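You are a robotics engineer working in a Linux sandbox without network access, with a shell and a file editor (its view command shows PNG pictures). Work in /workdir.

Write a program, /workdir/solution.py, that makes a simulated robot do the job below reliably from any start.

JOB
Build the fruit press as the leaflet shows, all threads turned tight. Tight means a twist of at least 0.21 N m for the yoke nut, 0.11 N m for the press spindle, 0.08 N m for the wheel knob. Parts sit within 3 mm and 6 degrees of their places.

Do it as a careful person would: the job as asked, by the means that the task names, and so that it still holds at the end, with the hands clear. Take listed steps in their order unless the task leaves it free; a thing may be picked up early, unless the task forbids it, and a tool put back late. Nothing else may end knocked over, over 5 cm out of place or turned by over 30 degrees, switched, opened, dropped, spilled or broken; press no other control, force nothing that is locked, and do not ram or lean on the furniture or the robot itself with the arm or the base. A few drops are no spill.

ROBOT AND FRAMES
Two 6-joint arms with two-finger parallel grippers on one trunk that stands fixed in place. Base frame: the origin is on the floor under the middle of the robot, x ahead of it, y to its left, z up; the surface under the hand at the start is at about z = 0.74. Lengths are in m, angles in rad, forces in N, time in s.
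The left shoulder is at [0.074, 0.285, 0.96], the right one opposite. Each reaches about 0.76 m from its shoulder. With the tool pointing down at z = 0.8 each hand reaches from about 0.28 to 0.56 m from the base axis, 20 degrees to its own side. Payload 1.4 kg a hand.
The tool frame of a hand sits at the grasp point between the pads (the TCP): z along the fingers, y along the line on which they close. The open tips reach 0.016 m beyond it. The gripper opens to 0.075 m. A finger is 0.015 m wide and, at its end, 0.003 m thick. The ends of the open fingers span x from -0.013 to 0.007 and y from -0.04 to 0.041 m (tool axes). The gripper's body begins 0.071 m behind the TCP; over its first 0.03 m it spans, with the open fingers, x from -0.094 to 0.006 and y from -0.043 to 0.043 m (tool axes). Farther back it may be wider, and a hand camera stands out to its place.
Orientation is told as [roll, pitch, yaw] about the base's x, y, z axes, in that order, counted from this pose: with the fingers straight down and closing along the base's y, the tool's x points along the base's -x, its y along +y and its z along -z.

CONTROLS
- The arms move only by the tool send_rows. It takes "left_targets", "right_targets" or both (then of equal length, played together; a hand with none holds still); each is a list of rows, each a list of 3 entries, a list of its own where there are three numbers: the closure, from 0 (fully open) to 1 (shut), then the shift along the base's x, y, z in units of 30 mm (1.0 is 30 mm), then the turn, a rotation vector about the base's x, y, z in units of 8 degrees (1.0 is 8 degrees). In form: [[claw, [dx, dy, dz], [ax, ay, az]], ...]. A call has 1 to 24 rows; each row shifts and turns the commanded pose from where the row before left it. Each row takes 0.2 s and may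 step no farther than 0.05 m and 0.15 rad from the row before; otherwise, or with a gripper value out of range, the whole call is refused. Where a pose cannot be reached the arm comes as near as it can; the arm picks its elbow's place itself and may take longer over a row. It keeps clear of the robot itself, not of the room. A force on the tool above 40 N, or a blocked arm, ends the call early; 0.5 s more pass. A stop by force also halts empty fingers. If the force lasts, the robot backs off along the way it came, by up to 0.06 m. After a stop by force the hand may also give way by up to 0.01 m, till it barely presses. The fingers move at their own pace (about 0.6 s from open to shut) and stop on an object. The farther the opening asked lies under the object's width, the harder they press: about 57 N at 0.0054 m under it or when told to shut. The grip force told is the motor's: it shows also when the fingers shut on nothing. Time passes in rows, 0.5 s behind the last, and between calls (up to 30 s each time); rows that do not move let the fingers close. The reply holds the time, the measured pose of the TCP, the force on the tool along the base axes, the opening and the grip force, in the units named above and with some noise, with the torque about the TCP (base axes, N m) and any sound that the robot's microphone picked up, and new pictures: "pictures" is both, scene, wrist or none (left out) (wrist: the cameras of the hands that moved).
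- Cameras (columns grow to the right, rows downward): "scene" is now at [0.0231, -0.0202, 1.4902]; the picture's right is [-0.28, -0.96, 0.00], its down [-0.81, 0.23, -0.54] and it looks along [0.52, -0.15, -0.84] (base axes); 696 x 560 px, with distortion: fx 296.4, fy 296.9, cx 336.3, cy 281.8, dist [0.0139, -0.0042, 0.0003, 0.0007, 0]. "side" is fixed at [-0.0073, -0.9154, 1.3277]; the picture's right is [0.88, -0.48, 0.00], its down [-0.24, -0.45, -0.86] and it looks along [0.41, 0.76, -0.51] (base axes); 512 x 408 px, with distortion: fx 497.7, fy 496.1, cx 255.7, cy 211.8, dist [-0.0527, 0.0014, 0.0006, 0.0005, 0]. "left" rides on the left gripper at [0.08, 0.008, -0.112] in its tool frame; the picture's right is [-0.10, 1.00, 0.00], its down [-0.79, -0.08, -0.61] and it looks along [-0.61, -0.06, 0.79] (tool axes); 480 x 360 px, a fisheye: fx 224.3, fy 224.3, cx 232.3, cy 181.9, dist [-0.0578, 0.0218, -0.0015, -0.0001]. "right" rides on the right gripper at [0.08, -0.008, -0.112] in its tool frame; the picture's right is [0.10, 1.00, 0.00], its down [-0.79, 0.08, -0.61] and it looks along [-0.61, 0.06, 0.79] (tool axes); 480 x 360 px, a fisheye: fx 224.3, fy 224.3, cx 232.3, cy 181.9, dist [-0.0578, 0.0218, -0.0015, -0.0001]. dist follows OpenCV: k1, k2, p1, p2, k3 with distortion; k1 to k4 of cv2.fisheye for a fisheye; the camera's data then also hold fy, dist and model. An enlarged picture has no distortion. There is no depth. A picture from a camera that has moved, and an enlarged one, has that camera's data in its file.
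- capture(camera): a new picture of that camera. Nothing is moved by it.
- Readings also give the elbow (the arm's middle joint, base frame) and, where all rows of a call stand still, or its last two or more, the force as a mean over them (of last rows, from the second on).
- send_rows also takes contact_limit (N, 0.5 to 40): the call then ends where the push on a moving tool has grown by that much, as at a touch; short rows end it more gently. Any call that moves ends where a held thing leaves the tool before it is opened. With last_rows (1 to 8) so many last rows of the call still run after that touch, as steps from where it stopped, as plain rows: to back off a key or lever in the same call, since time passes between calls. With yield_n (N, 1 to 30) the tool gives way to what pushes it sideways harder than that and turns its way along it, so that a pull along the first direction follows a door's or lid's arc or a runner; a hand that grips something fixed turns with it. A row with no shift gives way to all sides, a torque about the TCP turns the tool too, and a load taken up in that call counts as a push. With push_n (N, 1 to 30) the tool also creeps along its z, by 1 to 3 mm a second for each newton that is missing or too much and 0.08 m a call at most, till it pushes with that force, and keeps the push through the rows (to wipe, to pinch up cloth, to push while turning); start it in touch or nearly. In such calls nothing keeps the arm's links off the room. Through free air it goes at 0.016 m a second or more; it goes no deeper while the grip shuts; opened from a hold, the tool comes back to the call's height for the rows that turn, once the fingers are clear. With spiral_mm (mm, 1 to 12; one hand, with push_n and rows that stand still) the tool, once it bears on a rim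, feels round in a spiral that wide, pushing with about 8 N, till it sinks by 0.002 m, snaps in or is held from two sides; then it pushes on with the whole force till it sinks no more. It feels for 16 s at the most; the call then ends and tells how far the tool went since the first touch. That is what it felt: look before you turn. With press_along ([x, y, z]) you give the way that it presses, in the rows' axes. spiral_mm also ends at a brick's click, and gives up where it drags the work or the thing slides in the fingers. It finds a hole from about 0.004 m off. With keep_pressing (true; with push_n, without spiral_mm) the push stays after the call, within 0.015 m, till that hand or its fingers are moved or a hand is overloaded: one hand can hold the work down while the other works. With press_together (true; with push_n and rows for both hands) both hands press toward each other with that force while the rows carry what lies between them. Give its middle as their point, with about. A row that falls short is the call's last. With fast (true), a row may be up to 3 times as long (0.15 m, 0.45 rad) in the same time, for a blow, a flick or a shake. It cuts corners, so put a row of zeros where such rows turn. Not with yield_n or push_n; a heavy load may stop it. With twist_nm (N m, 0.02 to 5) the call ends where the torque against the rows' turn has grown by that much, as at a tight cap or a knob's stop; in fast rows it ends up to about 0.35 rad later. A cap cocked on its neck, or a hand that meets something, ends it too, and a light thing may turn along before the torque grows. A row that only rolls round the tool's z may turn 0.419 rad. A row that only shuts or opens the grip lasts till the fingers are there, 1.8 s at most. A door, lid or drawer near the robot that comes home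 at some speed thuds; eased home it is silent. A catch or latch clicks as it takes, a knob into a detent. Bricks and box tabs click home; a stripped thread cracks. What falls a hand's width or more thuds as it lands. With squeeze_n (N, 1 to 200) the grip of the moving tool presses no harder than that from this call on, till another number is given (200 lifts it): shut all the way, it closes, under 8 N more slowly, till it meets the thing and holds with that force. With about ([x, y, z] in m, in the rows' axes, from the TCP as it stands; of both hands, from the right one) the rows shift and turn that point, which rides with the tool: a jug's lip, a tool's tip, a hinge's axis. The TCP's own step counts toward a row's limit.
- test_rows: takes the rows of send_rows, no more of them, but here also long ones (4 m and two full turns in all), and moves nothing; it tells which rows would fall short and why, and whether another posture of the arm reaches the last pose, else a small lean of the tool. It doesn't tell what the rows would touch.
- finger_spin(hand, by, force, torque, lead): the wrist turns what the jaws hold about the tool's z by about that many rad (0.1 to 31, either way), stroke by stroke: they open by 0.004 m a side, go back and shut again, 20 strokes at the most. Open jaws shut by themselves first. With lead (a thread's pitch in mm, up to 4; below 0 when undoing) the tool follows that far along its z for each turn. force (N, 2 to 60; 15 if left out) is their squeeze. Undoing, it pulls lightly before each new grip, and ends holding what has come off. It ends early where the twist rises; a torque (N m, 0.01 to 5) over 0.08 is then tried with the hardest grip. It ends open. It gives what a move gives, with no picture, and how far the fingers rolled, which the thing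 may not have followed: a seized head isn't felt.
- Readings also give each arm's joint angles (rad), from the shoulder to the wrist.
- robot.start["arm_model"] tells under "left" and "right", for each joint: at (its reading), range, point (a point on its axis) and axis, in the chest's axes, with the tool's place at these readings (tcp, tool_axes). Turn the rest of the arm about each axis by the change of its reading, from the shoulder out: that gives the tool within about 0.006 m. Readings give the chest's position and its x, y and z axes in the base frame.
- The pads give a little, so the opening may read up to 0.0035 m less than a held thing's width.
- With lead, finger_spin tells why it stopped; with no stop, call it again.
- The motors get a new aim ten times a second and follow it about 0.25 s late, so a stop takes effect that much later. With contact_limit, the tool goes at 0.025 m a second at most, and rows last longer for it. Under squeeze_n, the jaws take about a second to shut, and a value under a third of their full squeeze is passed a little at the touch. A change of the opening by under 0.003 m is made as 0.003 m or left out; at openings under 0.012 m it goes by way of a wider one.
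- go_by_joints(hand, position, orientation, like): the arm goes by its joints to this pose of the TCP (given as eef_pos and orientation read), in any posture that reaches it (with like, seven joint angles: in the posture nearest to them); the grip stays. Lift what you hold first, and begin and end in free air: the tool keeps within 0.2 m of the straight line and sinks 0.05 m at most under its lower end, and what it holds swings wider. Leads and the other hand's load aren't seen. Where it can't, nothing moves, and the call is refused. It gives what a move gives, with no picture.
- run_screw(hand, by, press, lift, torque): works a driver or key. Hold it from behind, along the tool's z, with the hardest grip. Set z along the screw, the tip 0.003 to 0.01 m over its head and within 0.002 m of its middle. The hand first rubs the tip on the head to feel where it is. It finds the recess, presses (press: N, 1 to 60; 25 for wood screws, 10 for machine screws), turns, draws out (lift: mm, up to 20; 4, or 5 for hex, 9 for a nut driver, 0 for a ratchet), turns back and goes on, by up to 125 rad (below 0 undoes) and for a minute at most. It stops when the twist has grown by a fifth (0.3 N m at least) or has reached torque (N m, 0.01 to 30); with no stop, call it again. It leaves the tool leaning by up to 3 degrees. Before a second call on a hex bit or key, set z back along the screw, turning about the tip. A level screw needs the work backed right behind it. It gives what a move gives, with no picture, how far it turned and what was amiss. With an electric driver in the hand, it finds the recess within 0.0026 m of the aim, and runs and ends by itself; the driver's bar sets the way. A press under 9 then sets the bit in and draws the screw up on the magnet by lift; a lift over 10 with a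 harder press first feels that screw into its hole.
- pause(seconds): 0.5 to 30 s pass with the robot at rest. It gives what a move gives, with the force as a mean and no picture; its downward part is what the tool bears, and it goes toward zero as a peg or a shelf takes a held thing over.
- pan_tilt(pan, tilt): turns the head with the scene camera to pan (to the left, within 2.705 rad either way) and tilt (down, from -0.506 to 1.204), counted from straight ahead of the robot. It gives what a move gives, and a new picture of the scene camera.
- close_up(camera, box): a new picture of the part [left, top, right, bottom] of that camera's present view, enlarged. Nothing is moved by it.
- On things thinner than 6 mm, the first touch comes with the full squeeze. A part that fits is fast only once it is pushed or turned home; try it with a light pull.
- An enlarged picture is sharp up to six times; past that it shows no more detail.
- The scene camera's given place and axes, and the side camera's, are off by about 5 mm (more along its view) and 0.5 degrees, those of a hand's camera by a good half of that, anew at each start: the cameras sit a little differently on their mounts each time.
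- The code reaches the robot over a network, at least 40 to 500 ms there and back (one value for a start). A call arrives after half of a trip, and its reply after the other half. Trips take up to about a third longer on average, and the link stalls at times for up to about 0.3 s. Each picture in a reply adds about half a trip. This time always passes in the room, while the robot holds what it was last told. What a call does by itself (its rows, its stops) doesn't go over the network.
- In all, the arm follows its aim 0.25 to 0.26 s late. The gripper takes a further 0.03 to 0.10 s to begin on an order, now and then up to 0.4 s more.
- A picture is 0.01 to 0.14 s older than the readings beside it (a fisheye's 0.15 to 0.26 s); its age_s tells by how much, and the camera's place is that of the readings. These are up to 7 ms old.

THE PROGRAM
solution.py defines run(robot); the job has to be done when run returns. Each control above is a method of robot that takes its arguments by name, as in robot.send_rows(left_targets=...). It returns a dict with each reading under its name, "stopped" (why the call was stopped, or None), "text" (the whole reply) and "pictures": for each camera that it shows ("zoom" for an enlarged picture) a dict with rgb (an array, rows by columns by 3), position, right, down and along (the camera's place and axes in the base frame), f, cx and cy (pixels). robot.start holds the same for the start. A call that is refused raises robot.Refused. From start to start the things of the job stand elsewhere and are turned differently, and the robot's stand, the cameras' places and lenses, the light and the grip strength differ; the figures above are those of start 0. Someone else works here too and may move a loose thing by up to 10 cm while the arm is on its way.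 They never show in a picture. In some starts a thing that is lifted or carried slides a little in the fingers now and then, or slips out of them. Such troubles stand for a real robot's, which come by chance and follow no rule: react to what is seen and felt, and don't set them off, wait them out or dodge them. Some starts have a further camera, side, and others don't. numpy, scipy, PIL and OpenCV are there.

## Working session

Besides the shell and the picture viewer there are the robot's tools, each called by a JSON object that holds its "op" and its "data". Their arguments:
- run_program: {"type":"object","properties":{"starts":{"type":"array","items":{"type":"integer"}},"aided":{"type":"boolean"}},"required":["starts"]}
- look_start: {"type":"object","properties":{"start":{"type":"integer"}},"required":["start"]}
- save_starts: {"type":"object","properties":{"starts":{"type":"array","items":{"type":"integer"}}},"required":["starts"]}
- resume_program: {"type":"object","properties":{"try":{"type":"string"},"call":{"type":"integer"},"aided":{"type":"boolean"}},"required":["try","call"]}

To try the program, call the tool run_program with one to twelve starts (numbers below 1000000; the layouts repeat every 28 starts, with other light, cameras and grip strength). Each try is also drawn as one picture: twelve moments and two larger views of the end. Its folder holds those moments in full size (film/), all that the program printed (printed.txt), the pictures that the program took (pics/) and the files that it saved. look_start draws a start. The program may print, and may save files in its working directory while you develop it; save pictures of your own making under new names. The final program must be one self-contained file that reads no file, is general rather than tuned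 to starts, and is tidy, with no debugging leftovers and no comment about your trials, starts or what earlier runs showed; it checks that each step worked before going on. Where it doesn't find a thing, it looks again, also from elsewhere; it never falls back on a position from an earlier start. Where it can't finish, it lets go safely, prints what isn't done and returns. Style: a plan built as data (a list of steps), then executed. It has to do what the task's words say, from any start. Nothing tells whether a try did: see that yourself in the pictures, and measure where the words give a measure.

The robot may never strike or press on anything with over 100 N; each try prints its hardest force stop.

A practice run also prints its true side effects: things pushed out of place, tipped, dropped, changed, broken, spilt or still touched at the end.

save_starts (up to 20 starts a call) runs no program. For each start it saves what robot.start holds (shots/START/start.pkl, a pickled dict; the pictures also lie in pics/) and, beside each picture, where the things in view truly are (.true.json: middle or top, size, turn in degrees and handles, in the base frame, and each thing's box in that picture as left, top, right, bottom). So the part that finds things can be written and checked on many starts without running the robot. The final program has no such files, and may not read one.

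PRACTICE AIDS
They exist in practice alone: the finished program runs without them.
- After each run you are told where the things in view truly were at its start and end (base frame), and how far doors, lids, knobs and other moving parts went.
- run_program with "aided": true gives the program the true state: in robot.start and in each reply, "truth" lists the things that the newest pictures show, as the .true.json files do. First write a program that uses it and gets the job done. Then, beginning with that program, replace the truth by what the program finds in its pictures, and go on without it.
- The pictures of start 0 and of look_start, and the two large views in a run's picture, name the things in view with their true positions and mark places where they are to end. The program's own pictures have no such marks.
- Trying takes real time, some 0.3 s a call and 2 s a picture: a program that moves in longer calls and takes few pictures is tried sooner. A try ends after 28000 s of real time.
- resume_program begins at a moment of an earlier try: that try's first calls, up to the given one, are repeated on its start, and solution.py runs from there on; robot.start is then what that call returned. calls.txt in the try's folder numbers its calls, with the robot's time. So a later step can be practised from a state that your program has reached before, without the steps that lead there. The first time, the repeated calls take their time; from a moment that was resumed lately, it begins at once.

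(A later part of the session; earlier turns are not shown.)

```bash
cd /workdir; sed -n '/^\[53\]/,/^\[141\]/p' runs/031_start12/log.txt | grep -v STATE | cut -c1-210 | sed 's/; the commanded pose.*//' | awk 'NR<=14 || NR>22'
```

```text
[53]  l rows6 z54 lag (1.4 -1.2 4.1) (0.0 0.1 0.3) F (-1 -0 -2) M (0.05 -0.03 -0.02) w54.0
[54]  LOOK l corr (2.3 0.9 3.3) (-0.1 -0.5 0.2) cap:162/82/77(-1.2 0.0 0.0) sieve:1191/87/80 base:279/68/50 hoop:212/75/69 0.2s
[54] PLACED thrust cap (1.2 0.3 0.0 0.0 0.0 0.0)
[54] CARRY second nut left tilt 0/0 gaps 10/10 cost 1.1 to table (355 425 740)
[55]  l rows4 z131 lag (1.1 -1.3 5.0) (0.0 -0.2 0.3) F (-1 -0 -2) M (0.01 -0.04 -0.03) w54.0
[57]  l rows32 z47 lag (-0.3 -0.6 1.0) (0.3 -0.2 0.1) F (1 -1 1) M (0.02 0.01 0.00) w50.0
[58]  LOOK l corr (-0.1 0.8 -0.7) (0.4 -0.4 -0.4) base:525/80/77 block:119/90/88 nut:77/1/0 rack:45/37/8 0.2s
[59]  LOOK l corr (-0.3 0.6 -0.7) (0.2 0.1 0.0) nut:155/3/2(0.0 0.0 0.0) rack:36/93/65 yoke:12/38/31 0.1s
[60]  LOOK l corr (0.1 0.0 -0.0) (0.0 -0.0 0.0) nut:155/12/8(0.0 0.0 0.0) rack:40/84/40 yoke:15/30/24 0.1s
[61]  LOOK l corr (0.4 -0.4 0.1) (-0.1 -0.2 -0.1) nut:77/22/15(0.0 0.0 0.0) base:523/80/77 block:119/89/88 rack:41/40/10 0.2s
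[61] NOTE mishap the second nut is not where it was
[61] MISSING second nut []
[62]  l rows6 z128 lag (1.4 -1.5 1.6) (0.1 0.1 0.1) F (-1 1 -1) M (-0.01 -0.02 -0.02) w50.0
[63]  l rows12 z568 lag (-3.7 -1.1 7.0) (-0.3 -1.2 -0.2) F (0 0 -2) M (0.01 -0.07 -0.04) w50.0
[76]  l rows1 z39 lag (3.0 1.7 -0.8) (0.2 -0.4 -0.9) F (1 1 3) M (-0.07 0.04 -0.22) w3.2
[77]  l rows3 z40 lag (9.3 6.7 1.4) (0.2 -1.5 -0.2) F (9 4 -5) M (-0.31 0.33 -0.03) w3.5
[78]  l rows2 z40 lag (11.9 8.5 1.4) (0.3 -1.4 -0.2) F (9 7 -6) M (-0.40 0.33 -0.09) w3.5
[79]  l rows2 z40 lag (12.0 8.7 1.6) (0.4 -1.7 -0.2) F (12 5 -5) M (-0.30 0.29 -0.05) w3.5
[80]  l rows2 z41 lag (11.6 8.4 1.8) (0.4 -1.8 -0.0) F (12 6 -6) M (0.05 0.38 0.00) w3.5
[81]  l rows2 z41 lag (11.9 8.7 1.7) (0.4 -1.8 -0.0) F (14 6 -6) M (-0.05 0.44 0.00) w3.5
[82]  l rows2 z40 lag (7.7 5.6 1.3) (0.5 -1.3 0.1) F (12 8 -4) M (-0.13 0.21 -0.07) w3.5
[83]  l rows2 z41 lag (6.5 4.2 1.9) (0.4 -0.9 0.2) F (14 7 -4) M (-0.05 0.21 0.03) w3.5
[84]  l rows2 z41 lag (5.5 3.0 2.1) (0.3 -0.8 0.4) F (14 6 -3) M (-0.03 0.21 -0.01) w3.5
[85]  l rows2 z41 lag (5.4 2.8 2.1) (0.2 -0.5 0.5) F (12 7 -4) M (-0.04 0.18 0.03) w3.5
[86]  l rows2 z41 lag (5.2 1.8 2.6) (-0.0 -0.4 0.6) F (13 8 -4) M (-0.05 0.17 0.02) w3.5
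[87]  l rows2 z42 lag (4.1 0.7 2.9) (-0.1 -0.3 0.7) F (14 7 -4) M (0.00 0.15 0.05) w3.5
[88]  l rows2 z42 lag (4.1 0.8 3.6) (-0.2 -0.4 0.5) F (14 6 -5) M (-0.06 0.14 0.05) w3.5
[89]  l rows2 z42 lag (3.9 -0.4 -0.8) (0.0 -1.0 0.2) F (3 -2 -2) M (0.03 0.29 0.03) w3.5
[90]  l rows1 z42 lag (2.8 0.6 -0.7) (0.2 -0.5 0.1) F (1 -1 -1) M (-0.05 0.03 0.00) w24.3
[91]  l rows5 z68 lag (5.0 -1.0 3.4) (0.1 -0.7 0.2) F (1 -0 -2) M (-0.04 -0.05 -0.02) w24.3
[92]  LOOK l corr (-0.3 0.6 -0.5) (0.6 -0.2 -0.2) base:1228/76/73(2.5 2.6 0.0) block:143/89/87 nut:79/71/67 holder:37/83/75 0.3s
[92] PULL (-81.3 -58.2 0.0)
[93]  l rows4 z65 lag (3.4 0.2 1.2) (0.1 -0.4 -0.1) F (-0 -1 1) M (0.02 0.01 -0.04) w24.3
[94]  LOOK l corr (0.7 -0.0 0.4) (0.0 -0.2 0.0) base:741/79/73 block:133/89/87 knob:37/56/37 rack:23/37/10 0.2s
[95]  LOOK l corr (-0.4 0.2 -0.3) (-0.0 0.1 -0.0) base:1039/74/66(0.0 -0.0 0.0) block:148/88/86 rack:38/36/7 nut:25/70/66 0.2s
[96]  l rows11 z59 lag (0.5 0.6 0.0) (-0.1 0.1 0.1) F (-0 -0 2) M (0.03 0.02 -0.05) w24.3
[97]  l rows5 z41 lag (-1.0 -0.5 -0.2) (0.0 0.0 0.2) F (0 2 4) M (-0.03 0.01 0.00) w24.3
[98]  l rows1 z43 lag (0.8 -0.2 2.4) (0.0 0.2 -0.1) F (4 -2 6) M (-0.06 0.00 -0.09) w4.9
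[99]  l rows3 z45 lag (9.1 8.1 1.5) (0.5 -0.7 -0.2) F (10 4 -5) M (-0.18 0.13 -0.04) w4.6
[100]  l rows2 z45 lag (11.0 9.7 1.6) (0.8 -1.2 -0.2) F (9 5 -6) M (-0.19 0.15 -0.08) w4.9
[101]  l rows2 z45 lag (11.1 9.9 1.6) (0.7 -1.3 -0.3) F (10 7 -6) M (-0.17 0.13 -0.02) w4.9
[102]  l rows2 z45 lag (11.2 10.1 1.6) (0.8 -1.4 -0.4) F (12 6 -5) M (-0.16 0.15 -0.05) w4.9
[103]  l rows2 z45 lag (10.5 9.5 1.7) (0.8 -1.3 -0.3) F (12 9 -4) M (-0.04 0.12 -0.09) w4.9
[104]  l rows2 z45 lag (8.2 7.5 1.6) (0.9 -1.2 -0.3) F (11 8 -4) M (0.03 0.02 -0.04) w4.9
[105]  l rows2 z45 lag (9.1 8.2 1.9) (0.9 -1.1 -0.5) F (14 9 -4) M (-0.04 0.04 0.02) w4.9
[106]  l rows2 z46 lag (5.8 5.3 2.6) (0.9 -0.9 -0.5) F (15 8 -5) M (-0.01 -0.10 -0.11) w4.6
[107]  l rows2 z46 lag (4.5 3.7 3.0) (0.7 -0.9 -0.6) F (13 8 -4) M (0.11 -0.17 -0.12) w4.6
[108]  l rows2 z46 lag (4.9 3.4 3.3) (0.5 -0.8 -0.6) F (13 8 -4) M (0.09 -0.15 -0.07) w4.6
[109]  l rows2 z47 lag (3.6 1.8 4.1) (0.5 -0.8 -0.6) F (14 8 -4) M (0.09 -0.21 -0.08) w4.6
[110]  l rows2 z46 lag (4.0 0.2 -1.0) (0.2 -1.0 0.0) F (1 -0 -1) M (-0.06 -0.05 -0.01) w4.6
[111]  l rows1 z48 lag (2.4 -2.6 0.5) (-0.4 -0.7 -0.1) F (1 -0 -1) M (0.02 -0.06 0.01) w24.6
[112]  l rows5 z67 lag (0.3 -2.1 2.8) (0.0 -0.2 -0.2) F (-1 1 -1) M (0.01 -0.06 -0.03) w24.6
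[113]  LOOK l corr (-0.0 0.1 -0.5) (0.1 -0.1 -0.0) base:1121/78/75(4.0 1.1 0.0) block:142/88/86 holder:54/86/79 rack:42/43/8 0.2s
[113] PULL (-51.2 -31.3 0.0)
[114]  l rows4 z127 lag (1.2 -1.8 0.9) (0.1 -0.1 -0.2) F (1 0 -1) M (-0.02 -0.04 0.01) w24.6
[115]  l rows12 z569 lag (-3.1 0.7 7.9) (-0.3 -1.4 -0.0) F (-0 0 -2) M (0.03 -0.05 -0.04) w24.6
[116]  r rows23 z116 lag (-1.6 -1.7 -0.8) (-0.3 0.6 0.1) F (-1 -2 -1) M (-0.03 0.02 0.00) w24.3
[117]  LOOK r corr (2.2 -0.0 -2.2) (0.4 -0.0 0.5) base:806/71/68 hoop:176/76/66 sieve:105/38/21 knob:50/82/77 0.2s
[118]  LOOK r corr (-0.1 0.2 -1.3) (0.0 -0.2 -0.1) base:1313/73/61(-0.5 -0.3 0.0) hoop:295/72/62 sieve:127/44/26 cap:82/79/75 0.2s
[119]  r rows12 z59 lag (0.4 0.4 0.5) (0.2 -0.0 0.2) F (-1 -1 0) M (0.00 0.06 0.00) w24.3
[120]  LOOK r corr (0.0 0.2 0.6) (-0.1 0.2 -0.1) base:789/71/54(-0.4 0.1 0.0) hoop:234/72/52 cap:59/68/59 sieve:26/64/56 0.2s
[121]  r rows5 z41 lag (-0.7 -0.6 -0.4) (0.1 0.2 -0.5) F (-1 -2 0) M (0.03 0.01 0.04) w24.3
[122]  r rows1 z40 lag (1.8 1.0 -0.4) (0.0 -0.6 0.2) F (-1 -1 1) M (0.20 -0.08 0.14) w3.8
[123]  r rows3 z40 lag (9.9 6.9 -0.2) (1.7 -1.5 -0.6) F (8 6 -6) M (-0.21 0.35 -0.14) w3.5
[124]  r rows2 z40 lag (11.7 8.6 -0.3) (2.2 -1.9 -0.5) F (10 8 -7) M (-0.26 0.29 -0.16) w3.8
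[125]  r rows2 z40 lag (12.2 9.0 -0.3) (2.4 -2.1 -0.5) F (12 8 -8) M (-0.22 0.33 -0.11) w3.8
[126]  r rows2 z40 lag (11.8 8.5 -0.4) (2.3 -2.0 -0.5) F (12 9 -8) M (-0.20 0.31 -0.15) w3.8
[127]  r rows2 z40 lag (11.8 8.4 -0.7) (2.4 -1.9 -0.5) F (12 8 -5) M (-0.03 0.27 -0.07) w3.8
[128]  r rows2 z39 lag (8.5 6.2 -0.8) (2.0 -1.4 -0.5) F (14 9 -6) M (-0.05 0.16 0.02) w3.8
[129]  r rows2 z40 lag (7.5 5.5 -0.5) (1.5 -1.1 -0.4) F (15 10 -4) M (-0.04 0.22 -0.01) w3.5
[130]  r rows2 z40 lag (4.5 3.3 -0.1) (1.1 -0.7 -0.4) F (14 8 -4) M (-0.08 0.16 -0.01) w3.5
[131] TEXT None right hand out of reach, approached as far as the arm can: row 1 (row 1: the arm would meet the robot's body; short by 0.005 m and 0.0 rad)
[131]  r rows2 z40 lag (0.0 0.0 0.0) (0.0 0.0 0.0) F (13 8 -4) M (-0.13 0.14 0.02) w3.5
[132] TEXT None right hand out of reach, approached as far as the arm can: row 1 (row 1: the arm would meet the robot's body; short by 0.038 m and 0.14 rad)
[132]  r rows4 z40 lag (0.0 0.0 0.0) (0.0 0.0 0.0) F (13 8 -8) M (-0.05 0.23 -0.02) w3.5
[133] TEXT None right hand out of reach, approached as far as the arm can: row 1 (row 1: the arm would meet the robot's body; short by 0.032 m and 0.105 rad)
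[133]  r rows5 z40 lag (0.0 0.0 0.0) (0.0 0.0 0.0) F (13 8 -4) M (-0.10 0.17 -0.02) w3.5
[134] TEXT None right hand out of reach, approached as far as the arm can: row 1 (row 1: the arm would meet the robot's body; short by 0.034 m and 0.122 rad)
[134]  r rows5 z40 lag (0.0 0.0 0.0) (0.0 0.0 0.0) F (13 9 -5) M (-0.02 0.16 -0.04) w3.5
[135] TEXT None right hand out of reach, approached as far as the arm can: row 1 (row 1: the arm would meet the robot's body; short by 0.038 m and 0.14 rad)
[136]  r rows1 z40 lag (-0.1 0.0 0.0) (0.0 -0.0 -0.0) F (14 8 -5) M (0.03 0.26 -0.10) w3.5
[137]  r rows1 z41 lag (-9.3 -5.8 0.3) (-1.2 1.3 0.3) F (11 7 -6) M (0.05 -0.04 0.00) w25.7
[138]  r rows5 z76 lag (-65.4 -64.5 12.4) (-15.6 13.0 -1.6) F (0 1 -0) M (0.03 -0.04 0.06) w24.6
[139]  LOOK r corr (1.4 1.3 0.9) (0.4 -0.8 -0.3) base:693/79/77(3.9 1.6 0.0) sieve:231/61/53 cap:45/72/68 wheel:21/55/45 0.2s
[139] STEP lay the sieve in the dish
[139] CARRY sieve left tilt 0/0 gaps 10/10 cost 1.1 to press base (0 0 22)
[140]  r rows4 z138 lag (-67.8 -69.0 11.7) (-15.6 13.2 -1.9) F (-0 -0 -1) M (0.04 -0.02 -0.01) w24.6
[141] TEXT None right hand out of reach, approached as far as the arm can: row 6 (row 6: joint 4 at its end (1 is at the shoulder); short by 0.013 m and 0.035 rad)
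```

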